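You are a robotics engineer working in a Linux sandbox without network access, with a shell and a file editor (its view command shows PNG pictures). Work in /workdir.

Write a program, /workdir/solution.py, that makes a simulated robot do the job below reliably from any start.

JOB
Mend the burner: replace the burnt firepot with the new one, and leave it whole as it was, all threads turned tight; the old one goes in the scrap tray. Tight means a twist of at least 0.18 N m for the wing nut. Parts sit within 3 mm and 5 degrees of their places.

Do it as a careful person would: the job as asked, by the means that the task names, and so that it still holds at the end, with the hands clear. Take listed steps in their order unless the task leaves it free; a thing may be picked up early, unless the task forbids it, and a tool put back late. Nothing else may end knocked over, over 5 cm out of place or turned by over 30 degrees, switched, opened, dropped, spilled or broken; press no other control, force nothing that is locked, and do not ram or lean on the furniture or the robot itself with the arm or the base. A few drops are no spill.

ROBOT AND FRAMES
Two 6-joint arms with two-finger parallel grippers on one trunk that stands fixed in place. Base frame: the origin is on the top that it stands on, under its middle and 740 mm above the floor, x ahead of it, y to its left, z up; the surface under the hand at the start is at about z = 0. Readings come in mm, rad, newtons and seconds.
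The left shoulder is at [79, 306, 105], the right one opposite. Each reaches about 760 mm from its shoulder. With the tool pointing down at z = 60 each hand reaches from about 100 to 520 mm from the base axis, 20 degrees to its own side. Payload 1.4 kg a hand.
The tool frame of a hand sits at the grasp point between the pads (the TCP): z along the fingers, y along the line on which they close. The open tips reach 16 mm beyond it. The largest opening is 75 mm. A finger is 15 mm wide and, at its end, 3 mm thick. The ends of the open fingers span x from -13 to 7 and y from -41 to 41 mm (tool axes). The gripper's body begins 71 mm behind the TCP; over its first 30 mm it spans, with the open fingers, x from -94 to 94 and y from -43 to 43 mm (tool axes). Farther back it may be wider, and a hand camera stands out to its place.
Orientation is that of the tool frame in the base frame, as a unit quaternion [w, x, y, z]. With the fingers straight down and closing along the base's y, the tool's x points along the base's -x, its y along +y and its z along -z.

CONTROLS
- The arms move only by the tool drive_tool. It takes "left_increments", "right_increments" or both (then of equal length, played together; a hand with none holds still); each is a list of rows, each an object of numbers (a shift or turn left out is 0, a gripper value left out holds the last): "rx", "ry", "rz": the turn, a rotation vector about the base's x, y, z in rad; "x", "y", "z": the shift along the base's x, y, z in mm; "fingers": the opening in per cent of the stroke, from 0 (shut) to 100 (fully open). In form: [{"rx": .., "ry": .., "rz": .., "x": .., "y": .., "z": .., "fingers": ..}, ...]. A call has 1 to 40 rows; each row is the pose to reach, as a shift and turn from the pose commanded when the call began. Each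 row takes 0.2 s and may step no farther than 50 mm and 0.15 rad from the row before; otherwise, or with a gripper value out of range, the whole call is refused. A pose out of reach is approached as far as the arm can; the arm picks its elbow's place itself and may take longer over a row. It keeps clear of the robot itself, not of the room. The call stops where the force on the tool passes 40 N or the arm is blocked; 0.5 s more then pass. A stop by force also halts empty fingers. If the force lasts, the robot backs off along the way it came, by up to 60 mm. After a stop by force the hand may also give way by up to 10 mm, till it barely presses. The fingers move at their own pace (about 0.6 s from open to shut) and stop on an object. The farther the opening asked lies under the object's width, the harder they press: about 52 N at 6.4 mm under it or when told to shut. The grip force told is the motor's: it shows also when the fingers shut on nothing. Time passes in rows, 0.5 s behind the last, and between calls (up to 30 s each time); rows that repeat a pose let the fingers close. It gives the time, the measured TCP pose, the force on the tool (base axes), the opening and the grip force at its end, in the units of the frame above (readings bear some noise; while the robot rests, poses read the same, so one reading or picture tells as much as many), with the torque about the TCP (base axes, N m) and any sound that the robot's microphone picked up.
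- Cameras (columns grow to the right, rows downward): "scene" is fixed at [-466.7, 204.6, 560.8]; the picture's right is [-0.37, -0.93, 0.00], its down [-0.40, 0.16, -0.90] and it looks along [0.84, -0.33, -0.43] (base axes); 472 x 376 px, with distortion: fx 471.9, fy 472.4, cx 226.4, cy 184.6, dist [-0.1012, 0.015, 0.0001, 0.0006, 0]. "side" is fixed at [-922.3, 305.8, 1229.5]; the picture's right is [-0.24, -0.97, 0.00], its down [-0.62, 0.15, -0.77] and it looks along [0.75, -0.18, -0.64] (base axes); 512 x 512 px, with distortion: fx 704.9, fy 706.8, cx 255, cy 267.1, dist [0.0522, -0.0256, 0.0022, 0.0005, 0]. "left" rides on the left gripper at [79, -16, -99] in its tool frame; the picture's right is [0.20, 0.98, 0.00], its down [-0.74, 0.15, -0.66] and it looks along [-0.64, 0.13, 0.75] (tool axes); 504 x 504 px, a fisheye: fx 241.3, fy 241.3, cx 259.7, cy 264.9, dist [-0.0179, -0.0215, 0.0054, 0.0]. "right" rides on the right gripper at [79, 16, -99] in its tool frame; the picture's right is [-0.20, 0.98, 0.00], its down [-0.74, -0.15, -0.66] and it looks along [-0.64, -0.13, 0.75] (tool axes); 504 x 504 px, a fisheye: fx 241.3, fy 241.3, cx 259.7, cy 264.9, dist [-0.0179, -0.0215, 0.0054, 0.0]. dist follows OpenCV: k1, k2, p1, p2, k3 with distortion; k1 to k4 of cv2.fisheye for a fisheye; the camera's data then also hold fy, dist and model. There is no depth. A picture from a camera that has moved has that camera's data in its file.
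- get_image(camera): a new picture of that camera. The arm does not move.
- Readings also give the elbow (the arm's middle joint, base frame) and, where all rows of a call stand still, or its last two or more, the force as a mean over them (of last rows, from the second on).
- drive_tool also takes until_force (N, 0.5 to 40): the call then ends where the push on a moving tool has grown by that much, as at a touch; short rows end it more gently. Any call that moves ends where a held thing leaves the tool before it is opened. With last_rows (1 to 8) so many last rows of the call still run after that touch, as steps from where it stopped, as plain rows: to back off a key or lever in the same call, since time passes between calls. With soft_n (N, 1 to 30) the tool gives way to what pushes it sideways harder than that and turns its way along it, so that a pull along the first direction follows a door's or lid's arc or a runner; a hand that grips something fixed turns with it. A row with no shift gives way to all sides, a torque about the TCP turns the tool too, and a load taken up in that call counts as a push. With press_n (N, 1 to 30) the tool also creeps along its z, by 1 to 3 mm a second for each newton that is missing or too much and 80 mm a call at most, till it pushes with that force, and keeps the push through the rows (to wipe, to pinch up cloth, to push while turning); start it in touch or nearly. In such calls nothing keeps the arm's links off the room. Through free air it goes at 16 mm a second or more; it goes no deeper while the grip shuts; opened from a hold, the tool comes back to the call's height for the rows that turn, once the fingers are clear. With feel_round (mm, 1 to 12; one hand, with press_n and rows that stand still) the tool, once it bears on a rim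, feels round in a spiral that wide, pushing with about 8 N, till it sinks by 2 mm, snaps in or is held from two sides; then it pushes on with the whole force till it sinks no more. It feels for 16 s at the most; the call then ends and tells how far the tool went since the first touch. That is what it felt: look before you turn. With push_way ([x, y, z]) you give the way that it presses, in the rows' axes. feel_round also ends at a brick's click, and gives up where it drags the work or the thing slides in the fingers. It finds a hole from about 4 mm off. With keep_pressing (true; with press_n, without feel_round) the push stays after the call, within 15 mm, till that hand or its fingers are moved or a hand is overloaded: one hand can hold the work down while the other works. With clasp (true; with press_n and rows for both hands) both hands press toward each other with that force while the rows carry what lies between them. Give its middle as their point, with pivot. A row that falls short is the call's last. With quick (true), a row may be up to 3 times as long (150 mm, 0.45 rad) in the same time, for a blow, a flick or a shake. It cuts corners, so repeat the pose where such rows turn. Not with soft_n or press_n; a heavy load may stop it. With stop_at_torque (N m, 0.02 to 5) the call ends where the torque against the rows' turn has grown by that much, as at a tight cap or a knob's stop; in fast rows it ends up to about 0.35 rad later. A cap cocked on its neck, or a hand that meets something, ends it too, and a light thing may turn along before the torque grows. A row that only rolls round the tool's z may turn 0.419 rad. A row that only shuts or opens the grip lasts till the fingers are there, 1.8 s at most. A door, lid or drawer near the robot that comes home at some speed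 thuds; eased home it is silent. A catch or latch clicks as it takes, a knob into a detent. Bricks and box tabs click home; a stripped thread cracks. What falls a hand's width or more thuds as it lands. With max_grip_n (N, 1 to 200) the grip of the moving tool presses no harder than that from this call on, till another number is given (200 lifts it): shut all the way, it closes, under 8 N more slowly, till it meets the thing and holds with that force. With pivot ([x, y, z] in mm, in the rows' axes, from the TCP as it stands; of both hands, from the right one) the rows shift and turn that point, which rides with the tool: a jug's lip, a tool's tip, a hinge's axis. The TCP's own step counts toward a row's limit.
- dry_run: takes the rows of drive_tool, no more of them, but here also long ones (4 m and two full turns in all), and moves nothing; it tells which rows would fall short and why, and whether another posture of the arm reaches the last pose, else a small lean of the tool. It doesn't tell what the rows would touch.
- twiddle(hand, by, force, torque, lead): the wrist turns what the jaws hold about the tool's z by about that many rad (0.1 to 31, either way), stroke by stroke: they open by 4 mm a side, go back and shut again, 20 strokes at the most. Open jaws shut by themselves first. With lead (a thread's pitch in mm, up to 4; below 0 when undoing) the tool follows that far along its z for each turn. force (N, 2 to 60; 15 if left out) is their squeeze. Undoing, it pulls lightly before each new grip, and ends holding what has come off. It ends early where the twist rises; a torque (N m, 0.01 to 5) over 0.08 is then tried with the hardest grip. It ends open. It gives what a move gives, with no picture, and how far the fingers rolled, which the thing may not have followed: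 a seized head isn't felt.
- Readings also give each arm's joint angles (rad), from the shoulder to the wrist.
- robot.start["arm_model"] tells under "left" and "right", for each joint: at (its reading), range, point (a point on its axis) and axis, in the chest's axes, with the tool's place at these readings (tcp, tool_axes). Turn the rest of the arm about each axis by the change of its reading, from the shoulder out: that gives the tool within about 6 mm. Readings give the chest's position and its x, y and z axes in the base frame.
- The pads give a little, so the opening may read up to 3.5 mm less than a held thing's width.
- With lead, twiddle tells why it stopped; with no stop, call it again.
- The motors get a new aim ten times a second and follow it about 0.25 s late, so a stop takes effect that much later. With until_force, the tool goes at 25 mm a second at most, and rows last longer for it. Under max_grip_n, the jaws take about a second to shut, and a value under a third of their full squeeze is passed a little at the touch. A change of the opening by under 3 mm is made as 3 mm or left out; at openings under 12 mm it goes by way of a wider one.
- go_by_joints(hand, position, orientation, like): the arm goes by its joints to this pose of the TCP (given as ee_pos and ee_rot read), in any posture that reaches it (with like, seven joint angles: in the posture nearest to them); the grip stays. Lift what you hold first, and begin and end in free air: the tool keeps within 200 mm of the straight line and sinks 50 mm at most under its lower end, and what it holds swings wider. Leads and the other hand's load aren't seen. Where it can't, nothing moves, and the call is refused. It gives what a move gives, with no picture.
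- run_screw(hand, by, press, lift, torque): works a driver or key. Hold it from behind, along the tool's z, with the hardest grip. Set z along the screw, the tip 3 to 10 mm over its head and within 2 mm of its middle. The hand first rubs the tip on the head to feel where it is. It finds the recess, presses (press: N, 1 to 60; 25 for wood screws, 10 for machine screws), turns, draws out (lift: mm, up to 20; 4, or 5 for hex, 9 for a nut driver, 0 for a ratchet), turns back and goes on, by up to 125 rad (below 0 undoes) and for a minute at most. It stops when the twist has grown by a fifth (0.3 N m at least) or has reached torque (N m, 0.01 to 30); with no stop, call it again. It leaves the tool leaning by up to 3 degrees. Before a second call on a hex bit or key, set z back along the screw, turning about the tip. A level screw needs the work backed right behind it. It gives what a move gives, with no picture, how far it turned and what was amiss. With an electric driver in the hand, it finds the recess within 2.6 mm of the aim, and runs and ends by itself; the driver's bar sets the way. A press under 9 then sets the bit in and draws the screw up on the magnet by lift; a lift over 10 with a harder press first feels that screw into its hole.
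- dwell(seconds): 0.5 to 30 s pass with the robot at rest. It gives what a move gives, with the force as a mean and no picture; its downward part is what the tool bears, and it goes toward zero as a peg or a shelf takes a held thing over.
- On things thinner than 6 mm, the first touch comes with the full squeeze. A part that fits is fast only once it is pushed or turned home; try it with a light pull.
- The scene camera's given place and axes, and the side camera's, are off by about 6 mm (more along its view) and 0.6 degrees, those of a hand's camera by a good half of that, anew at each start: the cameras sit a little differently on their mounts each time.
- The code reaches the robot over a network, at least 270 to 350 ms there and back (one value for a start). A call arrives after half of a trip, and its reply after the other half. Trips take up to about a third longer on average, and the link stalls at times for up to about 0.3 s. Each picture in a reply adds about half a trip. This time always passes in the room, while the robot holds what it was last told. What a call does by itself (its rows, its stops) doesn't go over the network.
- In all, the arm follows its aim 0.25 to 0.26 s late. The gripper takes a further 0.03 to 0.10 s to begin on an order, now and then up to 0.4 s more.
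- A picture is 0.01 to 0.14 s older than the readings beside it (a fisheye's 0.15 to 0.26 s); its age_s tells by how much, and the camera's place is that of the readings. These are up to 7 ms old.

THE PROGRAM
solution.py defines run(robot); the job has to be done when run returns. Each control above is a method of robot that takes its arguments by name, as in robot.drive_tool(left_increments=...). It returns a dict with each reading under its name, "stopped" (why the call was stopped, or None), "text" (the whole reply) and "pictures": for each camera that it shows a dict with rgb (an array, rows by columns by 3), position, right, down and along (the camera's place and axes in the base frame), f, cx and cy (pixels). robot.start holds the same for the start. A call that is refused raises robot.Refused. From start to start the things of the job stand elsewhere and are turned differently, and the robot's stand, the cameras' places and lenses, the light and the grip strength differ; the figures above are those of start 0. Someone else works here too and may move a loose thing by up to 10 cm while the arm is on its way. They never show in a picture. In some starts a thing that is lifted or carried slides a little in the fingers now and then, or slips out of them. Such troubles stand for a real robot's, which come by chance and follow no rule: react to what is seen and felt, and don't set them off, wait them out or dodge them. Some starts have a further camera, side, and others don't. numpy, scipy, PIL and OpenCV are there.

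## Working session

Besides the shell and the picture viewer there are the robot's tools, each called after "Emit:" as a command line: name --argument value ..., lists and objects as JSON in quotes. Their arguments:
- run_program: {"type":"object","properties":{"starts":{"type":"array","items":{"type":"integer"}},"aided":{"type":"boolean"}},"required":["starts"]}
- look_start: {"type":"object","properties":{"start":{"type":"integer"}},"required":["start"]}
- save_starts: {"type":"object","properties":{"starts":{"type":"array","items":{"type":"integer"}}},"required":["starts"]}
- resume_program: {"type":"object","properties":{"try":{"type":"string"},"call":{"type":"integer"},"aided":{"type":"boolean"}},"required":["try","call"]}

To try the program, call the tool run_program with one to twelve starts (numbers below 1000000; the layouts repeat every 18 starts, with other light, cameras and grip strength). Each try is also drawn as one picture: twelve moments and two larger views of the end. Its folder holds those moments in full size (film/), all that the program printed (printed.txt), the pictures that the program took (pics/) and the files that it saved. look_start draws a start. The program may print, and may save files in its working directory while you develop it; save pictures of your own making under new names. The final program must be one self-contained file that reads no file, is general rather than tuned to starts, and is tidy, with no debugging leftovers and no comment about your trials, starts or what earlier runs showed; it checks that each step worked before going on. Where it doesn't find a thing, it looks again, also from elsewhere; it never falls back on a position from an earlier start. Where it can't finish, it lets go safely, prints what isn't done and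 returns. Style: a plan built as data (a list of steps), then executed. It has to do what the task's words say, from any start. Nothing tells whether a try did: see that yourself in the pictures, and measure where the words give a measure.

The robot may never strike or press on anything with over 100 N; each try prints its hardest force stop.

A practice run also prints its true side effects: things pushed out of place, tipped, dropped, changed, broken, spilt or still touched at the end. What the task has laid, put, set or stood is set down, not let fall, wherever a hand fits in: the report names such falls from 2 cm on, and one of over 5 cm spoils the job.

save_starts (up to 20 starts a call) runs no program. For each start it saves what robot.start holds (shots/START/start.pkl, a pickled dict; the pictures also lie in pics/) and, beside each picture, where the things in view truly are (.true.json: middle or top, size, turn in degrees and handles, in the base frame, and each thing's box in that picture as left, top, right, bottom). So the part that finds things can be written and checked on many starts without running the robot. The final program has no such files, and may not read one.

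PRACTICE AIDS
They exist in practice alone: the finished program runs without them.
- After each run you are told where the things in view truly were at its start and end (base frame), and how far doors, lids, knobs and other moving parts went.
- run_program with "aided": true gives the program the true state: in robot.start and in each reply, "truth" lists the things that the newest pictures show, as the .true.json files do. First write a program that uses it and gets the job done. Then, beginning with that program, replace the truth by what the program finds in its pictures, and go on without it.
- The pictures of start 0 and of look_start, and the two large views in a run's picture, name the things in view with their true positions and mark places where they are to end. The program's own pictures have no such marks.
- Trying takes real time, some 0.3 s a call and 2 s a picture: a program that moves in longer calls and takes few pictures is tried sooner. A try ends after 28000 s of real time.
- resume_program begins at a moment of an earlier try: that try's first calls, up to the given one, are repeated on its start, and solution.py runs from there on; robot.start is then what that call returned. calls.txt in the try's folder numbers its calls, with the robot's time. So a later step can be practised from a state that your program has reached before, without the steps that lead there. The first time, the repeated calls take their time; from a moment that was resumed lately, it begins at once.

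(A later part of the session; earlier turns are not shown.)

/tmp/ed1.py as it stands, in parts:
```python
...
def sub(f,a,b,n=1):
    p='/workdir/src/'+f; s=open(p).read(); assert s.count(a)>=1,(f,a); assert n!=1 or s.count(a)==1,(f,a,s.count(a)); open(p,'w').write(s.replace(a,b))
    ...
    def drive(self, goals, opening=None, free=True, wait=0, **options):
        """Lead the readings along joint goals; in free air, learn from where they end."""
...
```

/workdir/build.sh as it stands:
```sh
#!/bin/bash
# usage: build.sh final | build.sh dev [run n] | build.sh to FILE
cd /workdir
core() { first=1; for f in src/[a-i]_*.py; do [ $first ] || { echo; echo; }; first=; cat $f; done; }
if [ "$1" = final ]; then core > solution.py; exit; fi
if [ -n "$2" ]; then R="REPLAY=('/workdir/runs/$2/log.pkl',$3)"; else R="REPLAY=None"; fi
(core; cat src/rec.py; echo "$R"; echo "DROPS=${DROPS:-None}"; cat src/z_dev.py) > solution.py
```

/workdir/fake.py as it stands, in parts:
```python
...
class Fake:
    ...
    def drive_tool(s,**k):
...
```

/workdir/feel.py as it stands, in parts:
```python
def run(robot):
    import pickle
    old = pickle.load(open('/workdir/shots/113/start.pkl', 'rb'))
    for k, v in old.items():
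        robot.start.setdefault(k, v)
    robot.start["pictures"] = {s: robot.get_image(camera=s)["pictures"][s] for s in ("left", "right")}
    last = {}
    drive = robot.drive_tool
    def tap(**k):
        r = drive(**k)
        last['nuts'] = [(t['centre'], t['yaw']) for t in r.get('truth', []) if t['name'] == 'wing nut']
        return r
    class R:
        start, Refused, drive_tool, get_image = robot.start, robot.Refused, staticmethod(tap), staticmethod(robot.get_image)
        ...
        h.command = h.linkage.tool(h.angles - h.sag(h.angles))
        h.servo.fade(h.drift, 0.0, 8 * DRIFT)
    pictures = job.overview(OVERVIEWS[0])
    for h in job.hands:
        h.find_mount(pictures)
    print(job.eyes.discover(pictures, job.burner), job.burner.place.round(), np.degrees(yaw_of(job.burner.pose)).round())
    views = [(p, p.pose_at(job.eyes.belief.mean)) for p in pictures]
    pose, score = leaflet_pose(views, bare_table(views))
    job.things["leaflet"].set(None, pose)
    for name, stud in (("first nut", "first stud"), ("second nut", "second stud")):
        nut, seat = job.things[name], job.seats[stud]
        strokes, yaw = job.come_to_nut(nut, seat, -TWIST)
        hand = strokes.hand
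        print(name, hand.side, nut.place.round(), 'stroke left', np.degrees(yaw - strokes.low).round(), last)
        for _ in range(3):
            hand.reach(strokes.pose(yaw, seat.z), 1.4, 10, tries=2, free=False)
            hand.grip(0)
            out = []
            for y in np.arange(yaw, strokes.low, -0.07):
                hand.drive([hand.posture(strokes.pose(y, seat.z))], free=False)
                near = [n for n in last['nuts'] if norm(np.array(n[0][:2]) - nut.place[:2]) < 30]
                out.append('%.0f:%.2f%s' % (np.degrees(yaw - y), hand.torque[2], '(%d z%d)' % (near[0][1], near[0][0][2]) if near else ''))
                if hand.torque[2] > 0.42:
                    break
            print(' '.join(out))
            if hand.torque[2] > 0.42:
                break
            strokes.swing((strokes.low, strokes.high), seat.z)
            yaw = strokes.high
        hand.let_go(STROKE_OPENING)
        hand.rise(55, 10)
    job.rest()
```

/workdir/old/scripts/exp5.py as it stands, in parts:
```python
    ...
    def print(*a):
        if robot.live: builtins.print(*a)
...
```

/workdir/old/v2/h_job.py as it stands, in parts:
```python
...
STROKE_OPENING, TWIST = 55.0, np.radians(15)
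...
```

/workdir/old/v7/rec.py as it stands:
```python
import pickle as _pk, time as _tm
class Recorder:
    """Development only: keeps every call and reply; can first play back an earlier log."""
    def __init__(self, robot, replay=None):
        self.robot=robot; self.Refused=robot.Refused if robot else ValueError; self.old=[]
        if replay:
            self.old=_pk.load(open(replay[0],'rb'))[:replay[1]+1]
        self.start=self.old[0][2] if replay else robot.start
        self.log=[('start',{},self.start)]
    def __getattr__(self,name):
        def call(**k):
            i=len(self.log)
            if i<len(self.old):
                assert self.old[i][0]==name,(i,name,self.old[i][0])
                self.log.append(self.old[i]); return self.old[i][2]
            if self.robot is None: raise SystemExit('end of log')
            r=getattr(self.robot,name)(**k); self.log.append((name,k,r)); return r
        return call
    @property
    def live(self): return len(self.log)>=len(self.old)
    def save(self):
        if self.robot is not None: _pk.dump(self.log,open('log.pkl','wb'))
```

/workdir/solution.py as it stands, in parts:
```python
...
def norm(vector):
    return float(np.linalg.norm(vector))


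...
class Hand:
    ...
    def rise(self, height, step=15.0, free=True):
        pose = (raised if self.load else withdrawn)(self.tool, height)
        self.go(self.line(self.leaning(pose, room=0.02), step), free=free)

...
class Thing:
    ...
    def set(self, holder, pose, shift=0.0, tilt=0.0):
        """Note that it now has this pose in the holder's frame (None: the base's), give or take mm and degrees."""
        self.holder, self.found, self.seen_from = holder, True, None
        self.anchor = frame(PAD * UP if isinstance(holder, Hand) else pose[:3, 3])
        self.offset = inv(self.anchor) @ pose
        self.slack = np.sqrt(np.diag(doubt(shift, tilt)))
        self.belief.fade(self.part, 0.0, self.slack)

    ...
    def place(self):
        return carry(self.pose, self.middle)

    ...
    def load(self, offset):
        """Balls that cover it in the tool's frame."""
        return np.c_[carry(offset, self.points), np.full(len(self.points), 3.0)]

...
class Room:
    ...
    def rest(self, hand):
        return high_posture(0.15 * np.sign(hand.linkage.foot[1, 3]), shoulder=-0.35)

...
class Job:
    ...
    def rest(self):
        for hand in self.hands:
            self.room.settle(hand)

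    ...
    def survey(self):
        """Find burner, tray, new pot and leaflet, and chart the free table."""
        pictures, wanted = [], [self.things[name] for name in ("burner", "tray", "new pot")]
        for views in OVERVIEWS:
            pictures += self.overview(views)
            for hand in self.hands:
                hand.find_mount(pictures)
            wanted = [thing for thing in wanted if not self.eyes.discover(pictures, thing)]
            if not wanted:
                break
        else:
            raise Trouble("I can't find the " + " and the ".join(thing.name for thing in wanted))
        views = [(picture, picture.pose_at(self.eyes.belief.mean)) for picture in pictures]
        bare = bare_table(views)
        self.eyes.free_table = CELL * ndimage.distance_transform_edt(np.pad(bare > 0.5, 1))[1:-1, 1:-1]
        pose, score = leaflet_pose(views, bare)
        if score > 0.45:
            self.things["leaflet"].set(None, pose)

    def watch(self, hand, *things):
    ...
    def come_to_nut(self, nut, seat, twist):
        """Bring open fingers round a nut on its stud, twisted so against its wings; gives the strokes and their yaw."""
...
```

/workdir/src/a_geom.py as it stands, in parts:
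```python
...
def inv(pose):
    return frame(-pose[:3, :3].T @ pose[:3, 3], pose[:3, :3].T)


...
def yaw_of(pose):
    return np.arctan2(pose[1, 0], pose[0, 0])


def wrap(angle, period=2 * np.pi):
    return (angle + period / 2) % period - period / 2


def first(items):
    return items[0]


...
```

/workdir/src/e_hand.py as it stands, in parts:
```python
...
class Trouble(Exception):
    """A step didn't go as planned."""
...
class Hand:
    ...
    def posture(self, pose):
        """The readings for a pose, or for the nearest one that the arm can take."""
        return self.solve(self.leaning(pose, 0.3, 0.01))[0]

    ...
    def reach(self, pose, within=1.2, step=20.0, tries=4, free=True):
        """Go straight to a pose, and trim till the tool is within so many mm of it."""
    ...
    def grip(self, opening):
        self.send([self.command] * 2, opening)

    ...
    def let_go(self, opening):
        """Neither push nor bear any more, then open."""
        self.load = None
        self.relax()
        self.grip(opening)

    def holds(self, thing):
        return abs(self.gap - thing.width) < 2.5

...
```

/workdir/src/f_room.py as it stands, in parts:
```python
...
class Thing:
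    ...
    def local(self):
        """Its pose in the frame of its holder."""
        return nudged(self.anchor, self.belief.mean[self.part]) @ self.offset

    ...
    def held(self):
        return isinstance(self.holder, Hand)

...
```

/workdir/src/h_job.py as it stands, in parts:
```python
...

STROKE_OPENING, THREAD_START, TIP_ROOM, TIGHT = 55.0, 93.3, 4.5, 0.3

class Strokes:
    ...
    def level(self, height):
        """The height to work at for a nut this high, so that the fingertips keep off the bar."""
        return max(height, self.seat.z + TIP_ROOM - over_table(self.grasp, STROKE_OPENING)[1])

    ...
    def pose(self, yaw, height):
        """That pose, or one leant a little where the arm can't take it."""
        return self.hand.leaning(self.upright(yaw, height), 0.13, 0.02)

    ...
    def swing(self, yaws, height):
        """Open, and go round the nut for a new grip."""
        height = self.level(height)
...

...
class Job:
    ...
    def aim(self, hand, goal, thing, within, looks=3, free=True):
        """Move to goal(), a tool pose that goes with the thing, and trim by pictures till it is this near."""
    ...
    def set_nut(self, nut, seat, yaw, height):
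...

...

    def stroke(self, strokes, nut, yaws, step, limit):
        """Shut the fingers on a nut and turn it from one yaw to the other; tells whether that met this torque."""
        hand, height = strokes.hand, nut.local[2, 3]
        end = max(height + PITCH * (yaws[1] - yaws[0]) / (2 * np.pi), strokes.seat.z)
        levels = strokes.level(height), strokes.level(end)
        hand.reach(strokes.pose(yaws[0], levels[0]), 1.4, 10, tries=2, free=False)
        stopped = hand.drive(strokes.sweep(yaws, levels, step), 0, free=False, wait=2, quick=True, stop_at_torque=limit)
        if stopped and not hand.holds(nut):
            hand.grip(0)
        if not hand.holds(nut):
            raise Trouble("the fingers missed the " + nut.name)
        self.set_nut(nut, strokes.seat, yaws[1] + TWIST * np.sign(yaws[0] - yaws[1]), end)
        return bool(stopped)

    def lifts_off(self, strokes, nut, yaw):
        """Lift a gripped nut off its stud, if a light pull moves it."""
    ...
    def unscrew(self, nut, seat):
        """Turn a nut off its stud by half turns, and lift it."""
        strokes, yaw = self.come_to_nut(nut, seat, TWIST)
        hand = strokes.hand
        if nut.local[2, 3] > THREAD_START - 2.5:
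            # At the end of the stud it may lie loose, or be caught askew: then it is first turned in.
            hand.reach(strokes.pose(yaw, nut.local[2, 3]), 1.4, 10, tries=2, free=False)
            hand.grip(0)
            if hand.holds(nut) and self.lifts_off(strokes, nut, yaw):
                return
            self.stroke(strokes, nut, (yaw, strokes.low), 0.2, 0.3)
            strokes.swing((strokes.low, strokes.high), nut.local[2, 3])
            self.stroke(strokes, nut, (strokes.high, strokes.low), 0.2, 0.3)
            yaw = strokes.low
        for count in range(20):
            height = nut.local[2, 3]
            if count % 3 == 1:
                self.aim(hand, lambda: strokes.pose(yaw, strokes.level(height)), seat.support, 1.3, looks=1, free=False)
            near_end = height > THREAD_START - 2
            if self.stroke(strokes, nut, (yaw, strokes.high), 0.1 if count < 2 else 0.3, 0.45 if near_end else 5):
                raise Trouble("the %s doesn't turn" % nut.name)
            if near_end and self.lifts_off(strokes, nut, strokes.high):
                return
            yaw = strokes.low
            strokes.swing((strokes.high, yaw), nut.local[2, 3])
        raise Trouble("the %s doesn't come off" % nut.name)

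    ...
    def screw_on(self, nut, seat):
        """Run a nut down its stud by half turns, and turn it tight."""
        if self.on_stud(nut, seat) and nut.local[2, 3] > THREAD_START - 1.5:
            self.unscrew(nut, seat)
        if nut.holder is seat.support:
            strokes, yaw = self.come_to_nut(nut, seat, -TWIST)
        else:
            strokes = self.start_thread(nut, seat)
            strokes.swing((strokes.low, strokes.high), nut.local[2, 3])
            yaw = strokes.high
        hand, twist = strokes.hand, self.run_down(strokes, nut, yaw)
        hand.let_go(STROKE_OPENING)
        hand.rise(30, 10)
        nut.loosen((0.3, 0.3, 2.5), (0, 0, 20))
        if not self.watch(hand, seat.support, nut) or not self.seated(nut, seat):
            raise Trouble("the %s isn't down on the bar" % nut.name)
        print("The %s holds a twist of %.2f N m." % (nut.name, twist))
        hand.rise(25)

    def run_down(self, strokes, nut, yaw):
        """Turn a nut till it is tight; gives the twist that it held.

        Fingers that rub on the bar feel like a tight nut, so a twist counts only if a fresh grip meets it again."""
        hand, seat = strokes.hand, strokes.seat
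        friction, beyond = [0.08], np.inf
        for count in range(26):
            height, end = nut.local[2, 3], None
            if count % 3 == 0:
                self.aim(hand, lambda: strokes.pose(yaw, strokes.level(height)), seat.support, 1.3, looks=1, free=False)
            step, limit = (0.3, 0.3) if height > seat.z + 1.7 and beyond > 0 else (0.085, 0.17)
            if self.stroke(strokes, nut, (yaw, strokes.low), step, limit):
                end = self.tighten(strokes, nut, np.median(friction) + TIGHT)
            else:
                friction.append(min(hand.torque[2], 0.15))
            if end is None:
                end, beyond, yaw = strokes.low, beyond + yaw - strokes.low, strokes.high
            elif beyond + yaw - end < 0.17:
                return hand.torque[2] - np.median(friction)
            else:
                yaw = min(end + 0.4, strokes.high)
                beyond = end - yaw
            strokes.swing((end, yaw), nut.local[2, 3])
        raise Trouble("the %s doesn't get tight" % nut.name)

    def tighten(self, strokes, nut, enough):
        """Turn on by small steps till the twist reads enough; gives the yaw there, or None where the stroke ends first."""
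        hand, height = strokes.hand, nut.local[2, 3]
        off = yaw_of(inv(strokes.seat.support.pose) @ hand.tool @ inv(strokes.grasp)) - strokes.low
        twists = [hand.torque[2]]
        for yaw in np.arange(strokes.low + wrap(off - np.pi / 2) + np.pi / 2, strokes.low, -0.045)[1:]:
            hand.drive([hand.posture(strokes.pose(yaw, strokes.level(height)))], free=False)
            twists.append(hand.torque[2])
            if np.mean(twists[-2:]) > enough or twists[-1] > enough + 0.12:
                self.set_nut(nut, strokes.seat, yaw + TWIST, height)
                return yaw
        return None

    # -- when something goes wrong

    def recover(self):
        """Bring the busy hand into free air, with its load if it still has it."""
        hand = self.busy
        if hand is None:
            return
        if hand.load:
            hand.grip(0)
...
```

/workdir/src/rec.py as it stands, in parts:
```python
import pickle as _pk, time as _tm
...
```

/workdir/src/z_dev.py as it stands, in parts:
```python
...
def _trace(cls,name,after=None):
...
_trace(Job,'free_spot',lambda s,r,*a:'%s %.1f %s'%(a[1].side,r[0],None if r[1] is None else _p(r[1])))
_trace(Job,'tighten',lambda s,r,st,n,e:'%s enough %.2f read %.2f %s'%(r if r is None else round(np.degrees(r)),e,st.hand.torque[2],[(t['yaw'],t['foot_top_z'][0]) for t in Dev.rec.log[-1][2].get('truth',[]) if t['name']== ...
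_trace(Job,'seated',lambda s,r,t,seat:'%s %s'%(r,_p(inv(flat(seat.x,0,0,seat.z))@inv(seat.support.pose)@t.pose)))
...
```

```bash
cd /workdir && cat > /tmp/e24.py <<'E'
import sys; sys.path.insert(0,'/tmp')
from ed1 import sub
f='h_job.py'
sub(f,'TIP_ROOM, TIGHT = 55.0, 93.3, 4.5, 0.3','TIP_ROOM, TIGHT = 55.0, 93.3, 4.5, 0.28')
sub(f,'''    def stroke(self, strokes, nut, yaws, step, limit):''','''    def close_on(self, strokes, nut, yaw):
        """Shut the fingers on a nut on its stud; tells whether they hold it."""
        hand = strokes.hand
        hand.reach(strokes.pose(yaw, strokes.level(nut.local[2, 3])), 1.4, 10, tries=2, free=False)
        hand.grip(0)
        return hand.holds(nut)

    def stroke(self, strokes, nut, yaws, step, limit):''')
sub(f,'''            hand.reach(strokes.pose(yaw, nut.local[2, 3]), 1.4, 10, tries=2, free=False)
            hand.grip(0)
            if hand.holds(nut) and self.lifts_off(strokes, nut, yaw):
''','''            if self.close_on(strokes, nut, yaw) and self.lifts_off(strokes, nut, yaw):
''')
sub(f,'''        hand, twist = strokes.hand, self.run_down(strokes, nut, yaw)
        hand.let_go(STROKE_OPENING)
''','''        hand, twist = strokes.hand, self.run_down(strokes, nut, yaw)
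''')
s=open('/workdir/src/h_job.py').read()
a=s.index("    def run_down("); b=s.index("    # -- when something goes wrong")
s=s[:a]+'''    def run_down(self, strokes, nut, yaw):
        """Turn a nut by half turns till it is tight; gives the twist that it held."""
        hand, seat, friction = strokes.hand, strokes.seat, [0.08]
        for count in range(22):
            height = nut.local[2, 3]
            if count % 3 == 0:
                self.aim(hand, lambda: strokes.pose(yaw, strokes.level(height)), seat.support, 1.3, looks=1, free=False)
            step, limit = (0.3, 0.3) if height > seat.z + 1.7 else (0.085, 0.17)
            if self.stroke(strokes, nut, (yaw, strokes.low), step, limit):
                twist = self.tighten(strokes, nut, np.median(friction))
                if twist is not None:
                    return twist
            else:
                friction.append(min(hand.torque[2], 0.12))
            yaw = strokes.high
            strokes.swing((strokes.low, yaw), nut.local[2, 3])
        raise Trouble("the %s doesn't get tight" % nut.name)

    def tighten(self, strokes, nut, friction):
        """Turn a gripped nut tight and open; gives the twist that it held, or None where the stroke ends first.

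        Fingers that rub on the bar feel like a tight nut, so a twist counts only if a fresh grip meets it again."""
        hand, last = strokes.hand, np.inf
        while True:
            yaw = self.wind_up(strokes, nut, friction + TIGHT)
            twist = hand.torque[2] - friction
            hand.let_go(STROKE_OPENING)
            if yaw is None:
                return None
            if last - yaw < 0.17:
                return twist
            last, back = yaw, min(yaw + 0.3, strokes.high)
            strokes.swing((yaw, back), nut.local[2, 3])
            if not self.close_on(strokes, nut, back):
                raise Trouble("the fingers missed the " + nut.name)

    def wind_up(self, strokes, nut, enough):
        """Turn on by small steps till the twist reads enough; gives the yaw there, or None where the stroke ends first."""
        hand, height = strokes.hand, nut.local[2, 3]
        off = yaw_of(inv(strokes.seat.support.pose) @ hand.tool @ inv(strokes.grasp)) - strokes.low
        yaw, twists = strokes.low + wrap(off - np.pi / 2) + np.pi / 2, [hand.torque[2]]
        while yaw > strokes.low:
            yaw -= 0.025 if twists[-1] > 0.17 else 0.05
            hand.drive([hand.posture(strokes.pose(yaw, strokes.level(height)))], free=False)
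            twists.append(hand.torque[2])
            if np.mean(twists[-2:]) > enough or twists[-1] > enough + 0.08:
                self.set_nut(nut, strokes.seat, yaw + TWIST, height)
                return yaw
        return None

'''+s[b:]
open('/workdir/src/h_job.py','w').write(s)
sub('z_dev.py',"_trace(Job,'tighten',","_trace(Job,'wind_up',")
E
./py /tmp/e24.py; sed -n 30,37p fake.py | cut -c1-200; ./build.sh dev && (timeout 400 ./py fake.py 2 2>&1 | tail -5 | cut -c1-200)
```

```text
                m,r=hand.balls(q,load=hand.burden); g=(s.leaf.distance(m)-r).min(); key=Fake.step
                s.least[key]=min(s.least.get(key,999),g)
                if 'fingers' in w: s.state[h+'_finger_gap']=max(w['fingers']*.75,Fake.width)
            s.cmd[h]=T; s.state[h+'_joint angles']=list(np.insert(q/L.signs+JOINT_ZEROS,2,0)); s.state['t']=round(s.state['t']+len(rows)*.2+.85,1)
            s.state[h+'_ft_torque']=[0,0,.05]
            if Fake.tight and k.get('stop_at_torque',1)<.2: s.state['stopped']='torque'; s.state[h+'_ft_torque']=[0,0,.5]
        return dict(s.state)
Fake.step='wake'; Fake.width=13.5; Fake.tight=True
2 The first nut holds a twist of 1.00 N m.
The second nut holds a twist of 1.00 N m.
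The burner is mended.
  cpu 52 t 692 calls 319 leaf {} ['r0', 'r0', 'r0', 'r0', 'r55', 'r0', 'r0', 'r0', 'r0']
```

```bash
cd /workdir && grep -n "tighten" fake.py | cut -c1-160; ./build.sh final && ./py /tmp/unused.py && cp solution.py /tmp/final_030.py && rm -rf old/v8 && cp -r src old/v8
```

```text
58:Job.tighten=lambda *a:True
unused def run
133 2379
```

Emit:
run_program --starts '[135,136,137,138,139,140,141,142,144,145,146,149]'

```text
start 135: the program ran to its end; ended at 1119 s after 497 calls; force stops 0; side effects: none; picture: runs/030_start135/film.png
truly, at the start (base frame, mm): burner base middle [268.0, -122.0, 48.0], turned -96.0 degrees; new firepot middle [499.0, -327.0, 30.0], turned 51.0 degrees; baffle bar middle [253.0, -120.0, 92.0], turned -96.0 degrees; wing nut middle [260.0, -52.0, 98.0], turned -96.0 degrees; wing nut middle [246.0, -188.0, 98.0], turned -96.0 degrees; burnt firepot middle [253.0, -120.0, 52.0], turned -96.0 degrees; scrap tray top [300.0, -335.0, 4.0], turned -76.0 degrees; scrap tray middle [300.0, -335.0, 11.0], turned -76.0 degrees; white tile shard middle [680.0, 250.0, 9.0], turned 179.0 degrees; leaflet middle [709.0, -159.0, 133.0], turned -96.0 degrees
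truly, at the end (base frame, mm): burner base middle [268.0, -122.0, 48.0], turned -96.0 degrees; new firepot middle [254.0, -119.0, 52.0], turned 84.0 degrees; baffle bar middle [253.0, -119.0, 92.0], turned -96.0 degrees; wing nut middle [260.0, -52.0, 98.0], turned -42.0 degrees; wing nut middle [246.0, -188.0, 98.0], turned -74.0 degrees; burnt firepot middle [300.0, -337.0, 34.0], turned 104.0 degrees; scrap tray top [300.0, -335.0, 4.0], turned -76.0 degrees; scrap tray middle [300.0, -335.0, 11.0], turned -76.0 degrees
Trouble: the bar isn't where it was
The first nut holds a twist of 0.31 N m.
The second nut holds a twist of 0.34 N m.
The burner is mended.

start 136: the program ran to its end; ended at 1014 s after 446 calls; force stops 0; side effects: none; picture: runs/030_start136/film.png
truly, at the start (base frame, mm): burner base middle [272.0, 325.0, 48.0], turned -90.0 degrees; new firepot middle [408.0, 297.0, 30.0], turned -112.0 degrees; baffle bar middle [257.0, 326.0, 92.0], turned -90.0 degrees; wing nut middle [257.0, 394.0, 98.0], turned -90.0 degrees; wing nut middle [256.0, 258.0, 98.0], turned -90.0 degrees; burnt firepot middle [257.0, 326.0, 52.0], turned -90.0 degrees; scrap tray top [534.0, -29.0, 4.0], turned 13.0 degrees; leaflet middle [687.0, 374.0, 133.0], turned -100.0 degrees; scrap tray middle [534.0, -29.0, 11.0], turned 13.0 degrees
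truly, at the end (base frame, mm): burner base middle [271.0, 325.0, 48.0], turned -90.0 degrees; new firepot middle [256.0, 326.0, 52.0], turned 90.0 degrees; baffle bar middle [257.0, 325.0, 92.0], turned -90.0 degrees; wing nut middle [257.0, 394.0, 98.0], turned -70.0 degrees; wing nut middle [256.0, 258.0, 98.0], turned 74.0 degrees; burnt firepot middle [538.0, -26.0, 34.0], turned -167.0 degrees; scrap tray top [534.0, -29.0, 4.0], turned 13.0 degrees
The first nut holds a twist of 0.29 N m.
The second nut holds a twist of 0.30 N m.
The burner is mended.

start 137: the program ran to its end; ended at 1075 s after 449 calls; force stops 0; side effects: none; picture: runs/030_start137/film.png
truly, at the start (base frame, mm): burner base middle [220.0, 113.0, 48.0], turned -48.0 degrees; new firepot middle [456.0, -126.0, 30.0], turned -167.0 degrees; baffle bar middle [209.0, 102.0, 92.0], turned -48.0 degrees; wing nut middle [163.0, 153.0, 98.0], turned -48.0 degrees; wing nut middle [254.0, 52.0, 98.0], turned -48.0 degrees; burnt firepot middle [209.0, 102.0, 52.0], turned -48.0 degrees; scrap tray top [610.0, 112.0, 4.0], turned -20.0 degrees; leaflet middle [419.0, 356.0, 133.0], turned -1.0 degrees; scrap tray middle [610.0, 112.0, 11.0], turned -20.0 degrees
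truly, at the end (base frame, mm): burner base middle [220.0, 113.0, 48.0], turned -48.0 degrees; new firepot middle [209.0, 102.0, 52.0], turned -48.0 degrees; baffle bar middle [209.0, 102.0, 92.0], turned -48.0 degrees; wing nut middle [163.0, 153.0, 98.0], turned 41.0 degrees; wing nut middle [254.0, 52.0, 98.0], turned 32.0 degrees; burnt firepot middle [612.0, 111.0, 34.0], turned -21.0 degrees; scrap tray top [610.0, 112.0, 4.0], turned -20.0 degrees; leaflet middle [419.0, 356.0, 133.0], turned -1.0 degrees
The first nut holds a twist of 0.37 N m.
The second nut holds a twist of 0.33 N m.
The burner is mended.

start 138: the program ran to its end; ended at 1379 s after 578 calls; force stops 0; side effects: none; picture: runs/030_start138/film.png
truly, at the start (base frame, mm): burner base middle [304.0, -141.0, 48.0], turned -79.0 degrees; new firepot middle [226.0, -433.0, 30.0], turned -127.0 degrees; baffle bar middle [289.0, -144.0, 92.0], turned -79.0 degrees; wing nut middle [276.0, -77.0, 98.0], turned -79.0 degrees; wing nut middle [303.0, -211.0, 98.0], turned -79.0 degrees; burnt firepot middle [289.0, -144.0, 52.0], turned -79.0 degrees; scrap tray top [477.0, -562.0, 4.0], turned -16.0 degrees; leaflet middle [650.0, -256.0, 133.0], turned -79.0 degrees; scrap tray middle [477.0, -562.0, 11.0], turned -16.0 degrees; white tile shard middle [680.0, 250.0, 9.0], turned 179.0 degrees
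truly, at the end (base frame, mm): burner base middle [304.0, -141.0, 48.0], turned -79.0 degrees; new firepot middle [290.0, -144.0, 52.0], turned 101.0 degrees; baffle bar middle [289.0, -143.0, 92.0], turned -78.0 degrees; wing nut middle [276.0, -77.0, 98.0], turned -48.0 degrees; wing nut middle [303.0, -211.0, 98.0], turned 110.0 degrees; burnt firepot middle [478.0, -562.0, 34.0], turned 164.0 degrees; scrap tray top [477.0, -562.0, 4.0], turned -16.0 degrees; scrap tray middle [477.0, -562.0, 11.0], turned -16.0 degrees; leaflet middle [650.0, -256.0, 133.0], turned -79.0 degrees
Trouble: the right arm was stopped in row 1 (right hand): the held thing left the tool; the commanded pose is now the m
Trouble: the right arm was stopped in row 1 (right hand): the held thing left the tool; the commanded pose is now the m
Trouble: the first nut wasn't in sight
The first nut holds a twist of 0.36 N m.
The second nut holds a twist of 0.24 N m.
The burner is mended.

start 139: the program ran to its end; ended at 1204 s after 568 calls; force stops 0; side effects: none; picture: runs/030_start139/film.png
truly, at the start (base frame, mm): burner base middle [266.0, 36.0, 48.0], turned -77.0 degrees; new firepot middle [432.0, -92.0, 30.0], turned 93.0 degrees; baffle bar middle [251.0, 32.0, 92.0], turned -77.0 degrees; wing nut middle [236.0, 99.0, 98.0], turned -77.0 degrees; wing nut middle [266.0, -34.0, 98.0], turned -77.0 degrees; burnt firepot middle [251.0, 32.0, 52.0], turned -77.0 degrees; scrap tray top [561.0, -341.0, 4.0], turned 62.0 degrees; leaflet middle [504.0, 208.0, 133.0], turned -44.0 degrees; scrap tray middle [561.0, -341.0, 11.0], turned 62.0 degrees; white tile shard middle [233.0, 445.0, 9.0], turned -136.0 degrees
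truly, at the end (base frame, mm): burner base middle [266.0, 36.0, 48.0], turned -77.0 degrees; new firepot middle [250.0, 33.0, 52.0], turned 103.0 degrees; baffle bar middle [250.0, 33.0, 92.0], turned -77.0 degrees; wing nut middle [236.0, 99.0, 98.0], turned 37.0 degrees; wing nut middle [266.0, -34.0, 98.0], turned -124.0 degrees; burnt firepot middle [565.0, -340.0, 34.0], turned -117.0 degrees; scrap tray top [561.0, -341.0, 4.0], turned 62.0 degrees; white tile shard middle [233.0, 445.0, 9.0], turned -136.0 degrees; leaflet middle [504.0, 208.0, 133.0], turned -44.0 degrees; scrap tray middle [561.0, -341.0, 11.0], turned 62.0 degrees
The first nut holds a twist of 0.33 N m.
The second nut holds a twist of 0.36 N m.
The burner is mended.

start 140: the program ran to its end; ended at 1070 s after 448 calls; force stops 0; side effects: none; picture: runs/030_start140/film.png
truly, at the start (base frame, mm): burner base middle [210.0, -24.0, 48.0], turned -45.0 degrees; new firepot middle [273.0, -203.0, 30.0], turned 78.0 degrees; baffle bar middle [199.0, -34.0, 92.0], turned -45.0 degrees; wing nut middle [152.0, 14.0, 98.0], turned -45.0 degrees; wing nut middle [247.0, -83.0, 98.0], turned -45.0 degrees; burnt firepot middle [199.0, -34.0, 52.0], turned -45.0 degrees; scrap tray top [432.0, -88.0, 4.0], turned -7.0 degrees; leaflet middle [543.0, 197.0, 133.0], turned -49.0 degrees; scrap tray middle [432.0, -88.0, 11.0], turned -7.0 degrees
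truly, at the end (base frame, mm): burner base middle [210.0, -24.0, 48.0], turned -46.0 degrees; new firepot middle [199.0, -34.0, 52.0], turned -45.0 degrees; baffle bar middle [200.0, -34.0, 92.0], turned -46.0 degrees; wing nut middle [152.0, 14.0, 98.0], turned 12.0 degrees; wing nut middle [247.0, -83.0, 98.0], turned 134.0 degrees; burnt firepot middle [432.0, -88.0, 34.0], turned -7.0 degrees; scrap tray top [432.0, -88.0, 4.0], turned -7.0 degrees; white tile shard middle [163.0, 516.0, 9.0], turned -136.0 degrees; leaflet middle [543.0, 197.0, 133.0], turned -49.0 degrees; scrap tray middle [432.0, -88.0, 11.0], turned -7.0 degrees
Trouble: the new pot isn't where it was
The first nut holds a twist of 0.33 N m.
The second nut holds a twist of 0.37 N m.
The burner is mended.

start 141: the program ran to its end; ended at 1111 s after 502 calls; force stops 0; side effects: none; picture: runs/030_start141/film.png
truly, at the start (base frame, mm): burner base middle [235.0, 47.0, 48.0], turned -93.0 degrees; new firepot middle [236.0, -277.0, 30.0], turned 133.0 degrees; baffle bar middle [220.0, 48.0, 92.0], turned -93.0 degrees; wing nut middle [223.0, 116.0, 98.0], turned -93.0 degrees; wing nut middle [217.0, -20.0, 98.0], turned -93.0 degrees; burnt firepot middle [220.0, 48.0, 52.0], turned -93.0 degrees; scrap tray top [424.0, -283.0, 4.0], turned 171.0 degrees; scrap tray middle [424.0, -283.0, 11.0], turned 171.0 degrees; leaflet middle [528.0, 121.0, 133.0], turned -43.0 degrees; white tile shard middle [163.0, 516.0, 9.0], turned -136.0 degrees
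truly, at the end (base frame, mm): burner base middle [235.0, 47.0, 48.0], turned -93.0 degrees; new firepot middle [220.0, 48.0, 52.0], turned -93.0 degrees; baffle bar middle [221.0, 49.0, 92.0], turned -93.0 degrees; wing nut middle [223.0, 116.0, 98.0], turned -141.0 degrees; wing nut middle [217.0, -20.0, 98.0], turned -34.0 degrees; burnt firepot middle [425.0, -284.0, 34.0], turned 171.0 degrees; scrap tray top [424.0, -283.0, 4.0], turned 171.0 degrees; scrap tray middle [424.0, -283.0, 11.0], turned 171.0 degrees; white tile shard middle [163.0, 516.0, 9.0], turned -136.0 degrees; leaflet middle [528.0, 121.0, 133.0], turned -43.0 degrees
The first nut holds a twist of 0.29 N m.
The second nut holds a twist of 0.32 N m.
The burner is mended.

start 142: the program ran to its end; ended at 1013 s after 447 calls; force stops 0; side effects: none; picture: runs/030_start142/film.png
truly, at the start (base frame, mm): burner base middle [324.0, -146.0, 48.0], turned -81.0 degrees; new firepot middle [352.0, -353.0, 30.0], turned -116.0 degrees; baffle bar middle [309.0, -148.0, 92.0], turned -81.0 degrees; wing nut middle [299.0, -81.0, 98.0], turned -81.0 degrees; wing nut middle [320.0, -215.0, 98.0], turned -81.0 degrees; burnt firepot middle [309.0, -148.0, 52.0], turned -81.0 degrees; scrap tray top [338.0, -577.0, 4.0], turned 23.0 degrees; leaflet middle [698.0, -225.0, 133.0], turned -92.0 degrees; white tile shard middle [680.0, 250.0, 9.0], turned 179.0 degrees; scrap tray middle [338.0, -577.0, 11.0], turned 23.0 degrees
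truly, at the end (base frame, mm): burner base middle [324.0, -146.0, 48.0], turned -81.0 degrees; new firepot middle [310.0, -147.0, 52.0], turned 99.0 degrees; baffle bar middle [309.0, -148.0, 92.0], turned -81.0 degrees; wing nut middle [299.0, -81.0, 98.0], turned -54.0 degrees; wing nut middle [320.0, -215.0, 98.0], turned 103.0 degrees; burnt firepot middle [339.0, -579.0, 34.0], turned 23.0 degrees; scrap tray top [338.0, -577.0, 4.0], turned 23.0 degrees; scrap tray middle [338.0, -577.0, 11.0], turned 23.0 degrees
The first nut holds a twist of 0.34 N m.
The second nut holds a twist of 0.32 N m.
The burner is mended.

start 144: the program ran to its end; ended at 1120 s after 492 calls; force stops 0; side effects: none; picture: runs/030_start144/film.png
truly, at the start (base frame, mm): burner base middle [250.0, 88.0, 48.0], turned -58.0 degrees; new firepot middle [288.0, -143.0, 30.0], turned 48.0 degrees; baffle bar middle [238.0, 81.0, 92.0], turned -58.0 degrees; wing nut middle [202.0, 138.0, 98.0], turned -58.0 degrees; wing nut middle [273.0, 23.0, 98.0], turned -58.0 degrees; burnt firepot middle [238.0, 81.0, 52.0], turned -58.0 degrees; scrap tray top [455.0, -184.0, 4.0], turned 11.0 degrees; scrap tray middle [455.0, -184.0, 11.0], turned 11.0 degrees; white tile shard middle [163.0, 516.0, 9.0], turned -136.0 degrees; leaflet middle [524.0, 174.0, 133.0], turned -40.0 degrees
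truly, at the end (base frame, mm): burner base middle [251.0, 88.0, 48.0], turned -58.0 degrees; new firepot middle [238.0, 80.0, 52.0], turned -58.0 degrees; baffle bar middle [239.0, 80.0, 92.0], turned -58.0 degrees; wing nut middle [202.0, 138.0, 98.0], turned 50.0 degrees; wing nut middle [273.0, 23.0, 98.0], turned -146.0 degrees; burnt firepot middle [457.0, -184.0, 34.0], turned -169.0 degrees; scrap tray top [455.0, -184.0, 4.0], turned 11.0 degrees; white tile shard middle [163.0, 516.0, 9.0], turned -136.0 degrees; leaflet middle [524.0, 174.0, 133.0], turned -40.0 degrees; scrap tray middle [455.0, -184.0, 11.0], turned 11.0 degrees
The first nut holds a twist of 0.36 N m.
The second nut holds a twist of 0.32 N m.
The burner is mended.

start 145: the program ran to its end; ended at 1092 s after 505 calls; force stops 0; side effects: none; picture: runs/030_start145/film.png
truly, at the start (base frame, mm): burner base middle [399.0, 183.0, 48.0], turned -23.0 degrees; new firepot middle [224.0, -56.0, 30.0], turned 174.0 degrees; baffle bar middle [394.0, 169.0, 92.0], turned -23.0 degrees; wing nut middle [331.0, 195.0, 98.0], turned -23.0 degrees; wing nut middle [456.0, 142.0, 98.0], turned -23.0 degrees; burnt firepot middle [394.0, 169.0, 52.0], turned -23.0 degrees; scrap tray top [430.0, -177.0, 4.0], turned 64.0 degrees; scrap tray middle [430.0, -177.0, 11.0], turned 64.0 degrees; leaflet middle [647.0, 148.0, 133.0], turned -83.0 degrees; white tile shard middle [630.0, 500.0, 9.0], turned 179.0 degrees
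truly, at the end (base frame, mm): burner base middle [400.0, 183.0, 48.0], turned -23.0 degrees; new firepot middle [394.0, 168.0, 52.0], turned 157.0 degrees; baffle bar middle [393.0, 170.0, 92.0], turned -23.0 degrees; wing nut middle [331.0, 195.0, 98.0], turned 63.0 degrees; wing nut middle [456.0, 142.0, 98.0], turned -112.0 degrees; burnt firepot middle [431.0, -179.0, 34.0], turned -56.0 degrees; scrap tray top [430.0, -178.0, 4.0], turned 64.0 degrees; scrap tray middle [430.0, -178.0, 11.0], turned 64.0 degrees
The first nut holds a twist of 0.32 N m.
The second nut holds a twist of 0.37 N m.
The burner is mended.

start 146: the program ran to its end; ended at 1151 s after 541 calls; force stops 0; side effects: none; picture: runs/030_start146/film.png
truly, at the start (base frame, mm): burner base middle [303.0, -61.0, 48.0], turned -68.0 degrees; new firepot middle [408.0, -207.0, 30.0], turned 22.0 degrees; baffle bar middle [289.0, -67.0, 92.0], turned -68.0 degrees; wing nut middle [263.0, -4.0, 98.0], turned -68.0 degrees; wing nut middle [314.0, -130.0, 98.0], turned -68.0 degrees; burnt firepot middle [289.0, -67.0, 52.0], turned -68.0 degrees; scrap tray top [743.0, -276.0, 4.0], turned 82.0 degrees; white tile shard middle [304.0, 374.0, 9.0], turned -136.0 degrees; leaflet middle [549.0, 60.0, 133.0], turned -31.0 degrees; scrap tray middle [743.0, -276.0, 11.0], turned 82.0 degrees
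truly, at the end (base frame, mm): burner base middle [302.0, -62.0, 48.0], turned -68.0 degrees; new firepot middle [288.0, -68.0, 52.0], turned -68.0 degrees; baffle bar middle [289.0, -67.0, 92.0], turned -68.0 degrees; wing nut middle [263.0, -5.0, 98.0], turned -38.0 degrees; wing nut middle [314.0, -131.0, 98.0], turned -9.0 degrees; burnt firepot middle [739.0, -275.0, 34.0], turned 7.0 degrees; scrap tray top [739.0, -275.0, 4.0], turned 82.0 degrees; white tile shard middle [304.0, 374.0, 9.0], turned -136.0 degrees
The first nut holds a twist of 0.36 N m.
The second nut holds a twist of 0.34 N m.
The burner is mended.

start 149: the program ran to its end; ended at 1298 s after 646 calls; force stops 0; side effects: none; picture: runs/030_start149/film.png
truly, at the start (base frame, mm): burner base middle [392.0, -94.0, 48.0], turned -32.0 degrees; new firepot middle [204.0, 65.0, 30.0], turned 14.0 degrees; baffle bar middle [385.0, -107.0, 92.0], turned -32.0 degrees; wing nut middle [327.0, -71.0, 98.0], turned -32.0 degrees; wing nut middle [442.0, -143.0, 98.0], turned -32.0 degrees; burnt firepot middle [385.0, -107.0, 52.0], turned -32.0 degrees; scrap tray top [454.0, -355.0, 4.0], turned 51.0 degrees; scrap tray middle [454.0, -355.0, 11.0], turned 51.0 degrees; leaflet middle [530.0, 124.0, 133.0], turned -48.0 degrees; white tile shard middle [127.0, 480.0, 9.0], turned -136.0 degrees
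truly, at the end (base frame, mm): burner base middle [392.0, -94.0, 48.0], turned -32.0 degrees; new firepot middle [384.0, -107.0, 52.0], turned -32.0 degrees; baffle bar middle [385.0, -106.0, 92.0], turned -32.0 degrees; wing nut middle [327.0, -71.0, 98.0], turned 124.0 degrees; wing nut middle [442.0, -143.0, 98.0], turned 109.0 degrees; burnt firepot middle [456.0, -355.0, 34.0], turned 51.0 degrees; scrap tray top [454.0, -355.0, 4.0], turned 51.0 degrees; scrap tray middle [454.0, -355.0, 11.0], turned 51.0 degrees; white tile shard middle [127.0, 480.0, 9.0], turned -136.0 degrees; leaflet middle [530.0, 124.0, 133.0], turned -48.0 degrees
Trouble: the right arm was stopped in row 2 (right hand): the held thing left the tool; the commanded pose is now the m
Trouble: the first nut wasn't in sight
The first nut holds a twist of 0.42 N m.
The second nut holds a twist of 0.38 N m.
The burner is mended.
```

```bash
cd /workdir && ./py - <<'E'
s=open('feel.py').read()
s=s.replace("""    old = pickle.load(open('/workdir/shots/113/start.pkl', 'rb'))
    for k, v in old.items():
        robot.start.setdefault(k, v)
""","""    if 'arm_model' not in robot.start:
        import glob, json
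        here = next(t['centre'] for t in robot.drive_tool(right_increments=[{'z': 0.0}])['truth'] if t['name'] == 'burner base')
        for n in open('/workdir/feel_starts.txt').read().split():
            things = [t for f in glob.glob('/workdir/shots/%s/pics/*.true.json' % n) for t in (lambda d: d if isinstance(d, list) else d['things'])(json.load(open(f)))]
            if any(t['name'] == 'burner base' and norm(np.subtract(t['centre'], here)) < 8 for t in things):
                print('start', n)
                for k, v in pickle.load(open('/workdir/shots/%s/start.pkl' % n, 'rb')).items():
                    robot.start.setdefault(k, v)
""")
a=s.index('    for name, stud in (("first nut"')
s=s[:a].replace('    job.things["leaflet"].set(None, pose)\n','    if score > 0.45:\n        job.things["leaflet"].set(None, pose)\n')+'''    for name, stud in (("first nut", "first stud"), ("second nut", "second stud")):
        nut, seat = job.things[name], job.seats[stud]
        strokes, yaw = job.come_to_nut(nut, seat, -TWIST / 3)
        hand = strokes.hand
        true = lambda: next((int(n[1]) for n in last['nuts'] if norm(np.array(n[0][:2]) - nut.place[:2]) < 40), None)
        held = job.close_on(strokes, nut, yaw)
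        out = ['%s at %s gap %.1f:' % (name, nut.place[:2].round(), hand.gap), '%.2f(%s)' % (hand.torque[2], true())]
        for y in np.arange(yaw, max(strokes.low - 0.2, yaw - 1.2), -0.025):
            hand.drive([hand.posture(strokes.pose(y, strokes.level(seat.z) + 0.5))], free=False)
            out.append('%.2f(%s)' % (hand.torque[2], true()))
            if hand.torque[2] > 0.5:
                break
        print(' '.join(out))
        hand.let_go(STROKE_OPENING)
        hand.rise(55, 10)
    job.rest()
'''
open('feel5.py','w').write(s)
E
cat /tmp/final_030.py feel5.py > solution.py; echo 135 136 138 139 146 > feel_starts.txt; head -c 300 shots/113/pics/000_side.true.json; echo; for s in 135 136 138 139 146; do tail -1 runs/030_start$s/calls.txt; done
```

```text
{"time_s": 0.0, "things": [{"name": "burner base", "centre": [392.0, -94.0, 48.0], "size": [180.0, 134.0, 95.0], "yaw": -32.0, "tilt": 0, "foot_top_z": [0.0, 95.0], "box": [181, 307, 319, 418]}, {"name": "new firepot", "centre": [204.0, 65.0, 30.0], "size": [90.0, 54.0, 60.0], "yaw": 14.0, "tilt": 0
497 1118.8 s drive_tool
446 1013.4 s drive_tool
578 1379.2 s drive_tool
568 1203.4 s drive_tool
541 1151.2 s drive_tool
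```

Emit:
save_starts --starts '[135,136,138,139,146]'

```text
shots/135: start.pkl, pics/000_scene.true.json, pics/000_right.true.json, pics/000_left.true.json, pics/000_side.true.json
shots/136: start.pkl, pics/000_scene.true.json, pics/000_right.true.json, pics/000_left.true.json, pics/000_side.true.json
shots/138: start.pkl, pics/000_scene.true.json, pics/000_right.true.json, pics/000_left.true.json, pics/000_side.true.json
shots/139: start.pkl, pics/000_scene.true.json, pics/000_right.true.json, pics/000_left.true.json, pics/000_side.true.json
shots/146: start.pkl, pics/000_scene.true.json, pics/000_right.true.json, pics/000_left.true.json, pics/000_side.true.json
```

Emit:
resume_program --try "030_start135" --call 497 --aided true

```text
start 135: the program ran to its end; ended at 1277 s after 83 calls; force stops 0; side effects: none; picture: runs/032_start135/film.png
truly, at the start (base frame, mm): burner base middle [268.0, -122.0, 48.0], turned -96.0 degrees; new firepot middle [499.0, -327.0, 30.0], turned 51.0 degrees; baffle bar middle [253.0, -120.0, 92.0], turned -96.0 degrees; wing nut middle [260.0, -52.0, 98.0], turned -96.0 degrees; wing nut middle [246.0, -188.0, 98.0], turned -96.0 degrees; burnt firepot middle [253.0, -120.0, 52.0], turned -96.0 degrees; scrap tray top [300.0, -335.0, 4.0], turned -76.0 degrees; scrap tray middle [300.0, -335.0, 11.0], turned -76.0 degrees; white tile shard middle [680.0, 250.0, 9.0], turned 179.0 degrees; leaflet middle [709.0, -159.0, 133.0], turned -96.0 degrees
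truly, at the end (base frame, mm): burner base middle [268.0, -122.0, 48.0], turned -96.0 degrees; new firepot middle [254.0, -119.0, 52.0], turned 84.0 degrees; baffle bar middle [253.0, -119.0, 92.0], turned -96.0 degrees; wing nut middle [260.0, -52.0, 98.0], turned -47.0 degrees; wing nut middle [246.0, -188.0, 98.0], turned -76.0 degrees; burnt firepot middle [300.0, -337.0, 34.0], turned 104.0 degrees; scrap tray top [300.0, -335.0, 4.0], turned -76.0 degrees; scrap tray middle [300.0, -335.0, 11.0], turned -76.0 degrees
True [ 253. -115.   48.] 83.0
first nut at [ 240. -185.] gap 13.7: 0.02(-74) 0.09(-74) 0.12(-74) 0.16(-74) 0.10(-74) 0.05(-74) 0.04(-74) 0.03(-74) 0.04(-74) 0.02(-74) 0.17(-74) 0.23(-74) 0.38(-75) 0.51(-76)
second nut at [256. -50.] gap 13.7: 0.02(-42) 0.05(-42) 0.14(-42) 0.12(-42) 0.12(-42) 0.10(-42) 0.03(-42) 0.04(-42) 0.06(-42) 0.16(-42) 0.27(-42) 0.37(-42) 0.43(-43) 0.42(-44) 0.49(-46) 0.52(-47)
```

```bash
cd /workdir; ls; tail -60 solution.py
```

```text
build.sh
cases
cmd85.npy
cs.py
dev.py
fake.py
fake2.py
feel.py
feel2.py
feel3.py
feel4.py
feel5.py
feel_starts.txt
jb.py
mkset.py
old
pics
postures.pkl
py
replay.py
rp.py
runs
shots
show_truth.py
solution.py
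src
start0
sv.py
tcase.py
true7.pkl
true8.pkl
u1.py
u7.py
w1.py
w5.py
w6.py
        for _ in range(TRIES):
            if attempt(robot, step.action, job, *arguments):
                break
            attempt(robot, job.recover)
        else:
            for action in WAY_OUT:
                attempt(robot, action, job)
            print("Not done:", "; ".join(left.words for left in PLAN[number:]))
            return
    print("The burner is mended.")


def run(robot):
    import pickle
    if 'arm_model' not in robot.start:
        import glob, json
        here = next(t['centre'] for t in robot.drive_tool(right_increments=[{'z': 0.0}])['truth'] if t['name'] == 'burner base')
        for n in open('/workdir/feel_starts.txt').read().split():
            things = [t for f in glob.glob('/workdir/shots/%s/pics/*.true.json' % n) for t in (lambda d: d if isinstance(d, list) else d['things'])(json.load(open(f)))]
            if any(t['name'] == 'burner base' and norm(np.subtract(t['centre'], here)) < 8 for t in things):
                print('start', n)
                for k, v in pickle.load(open('/workdir/shots/%s/start.pkl' % n, 'rb')).items():
                    robot.start.setdefault(k, v)
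    robot.start["pictures"] = {s: robot.get_image(camera=s)["pictures"][s] for s in ("left", "right")}
    last = {}
    drive = robot.drive_tool
    def tap(**k):
        r = drive(**k)
        last['nuts'] = [(t['centre'], t['yaw']) for t in r.get('truth', []) if t['name'] == 'wing nut']
        return r
    class R:
        start, Refused, drive_tool, get_image = robot.start, robot.Refused, staticmethod(tap), staticmethod(robot.get_image)
    job = Job(R)
    for h in job.hands:
        h.command = h.linkage.tool(h.angles - h.sag(h.angles))
        h.servo.fade(h.drift, 0.0, 8 * DRIFT)
    pictures = job.overview(OVERVIEWS[0])
    for h in job.hands:
        h.find_mount(pictures)
    print(job.eyes.discover(pictures, job.burner), job.burner.place.round(), np.degrees(yaw_of(job.burner.pose)).round())
    views = [(p, p.pose_at(job.eyes.belief.mean)) for p in pictures]
    pose, score = leaflet_pose(views, bare_table(views))
    if score > 0.45:
        job.things["leaflet"].set(None, pose)
    for name, stud in (("first nut", "first stud"), ("second nut", "second stud")):
        nut, seat = job.things[name], job.seats[stud]
        strokes, yaw = job.come_to_nut(nut, seat, -TWIST / 3)
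        hand = strokes.hand
        true = lambda: next((int(n[1]) for n in last['nuts'] if norm(np.array(n[0][:2]) - nut.place[:2]) < 40), None)
        held = job.close_on(strokes, nut, yaw)
        out = ['%s at %s gap %.1f:' % (name, nut.place[:2].round(), hand.gap), '%.2f(%s)' % (hand.torque[2], true())]
        for y in np.arange(yaw, max(strokes.low - 0.2, yaw - 1.2), -0.025):
            hand.drive([hand.posture(strokes.pose(y, strokes.level(seat.z) + 0.5))], free=False)
            out.append('%.2f(%s)' % (hand.torque[2], true()))
            if hand.torque[2] > 0.5:
                break
        print(' '.join(out))
        hand.let_go(STROKE_OPENING)
        hand.rise(55, 10)
    job.rest()
```

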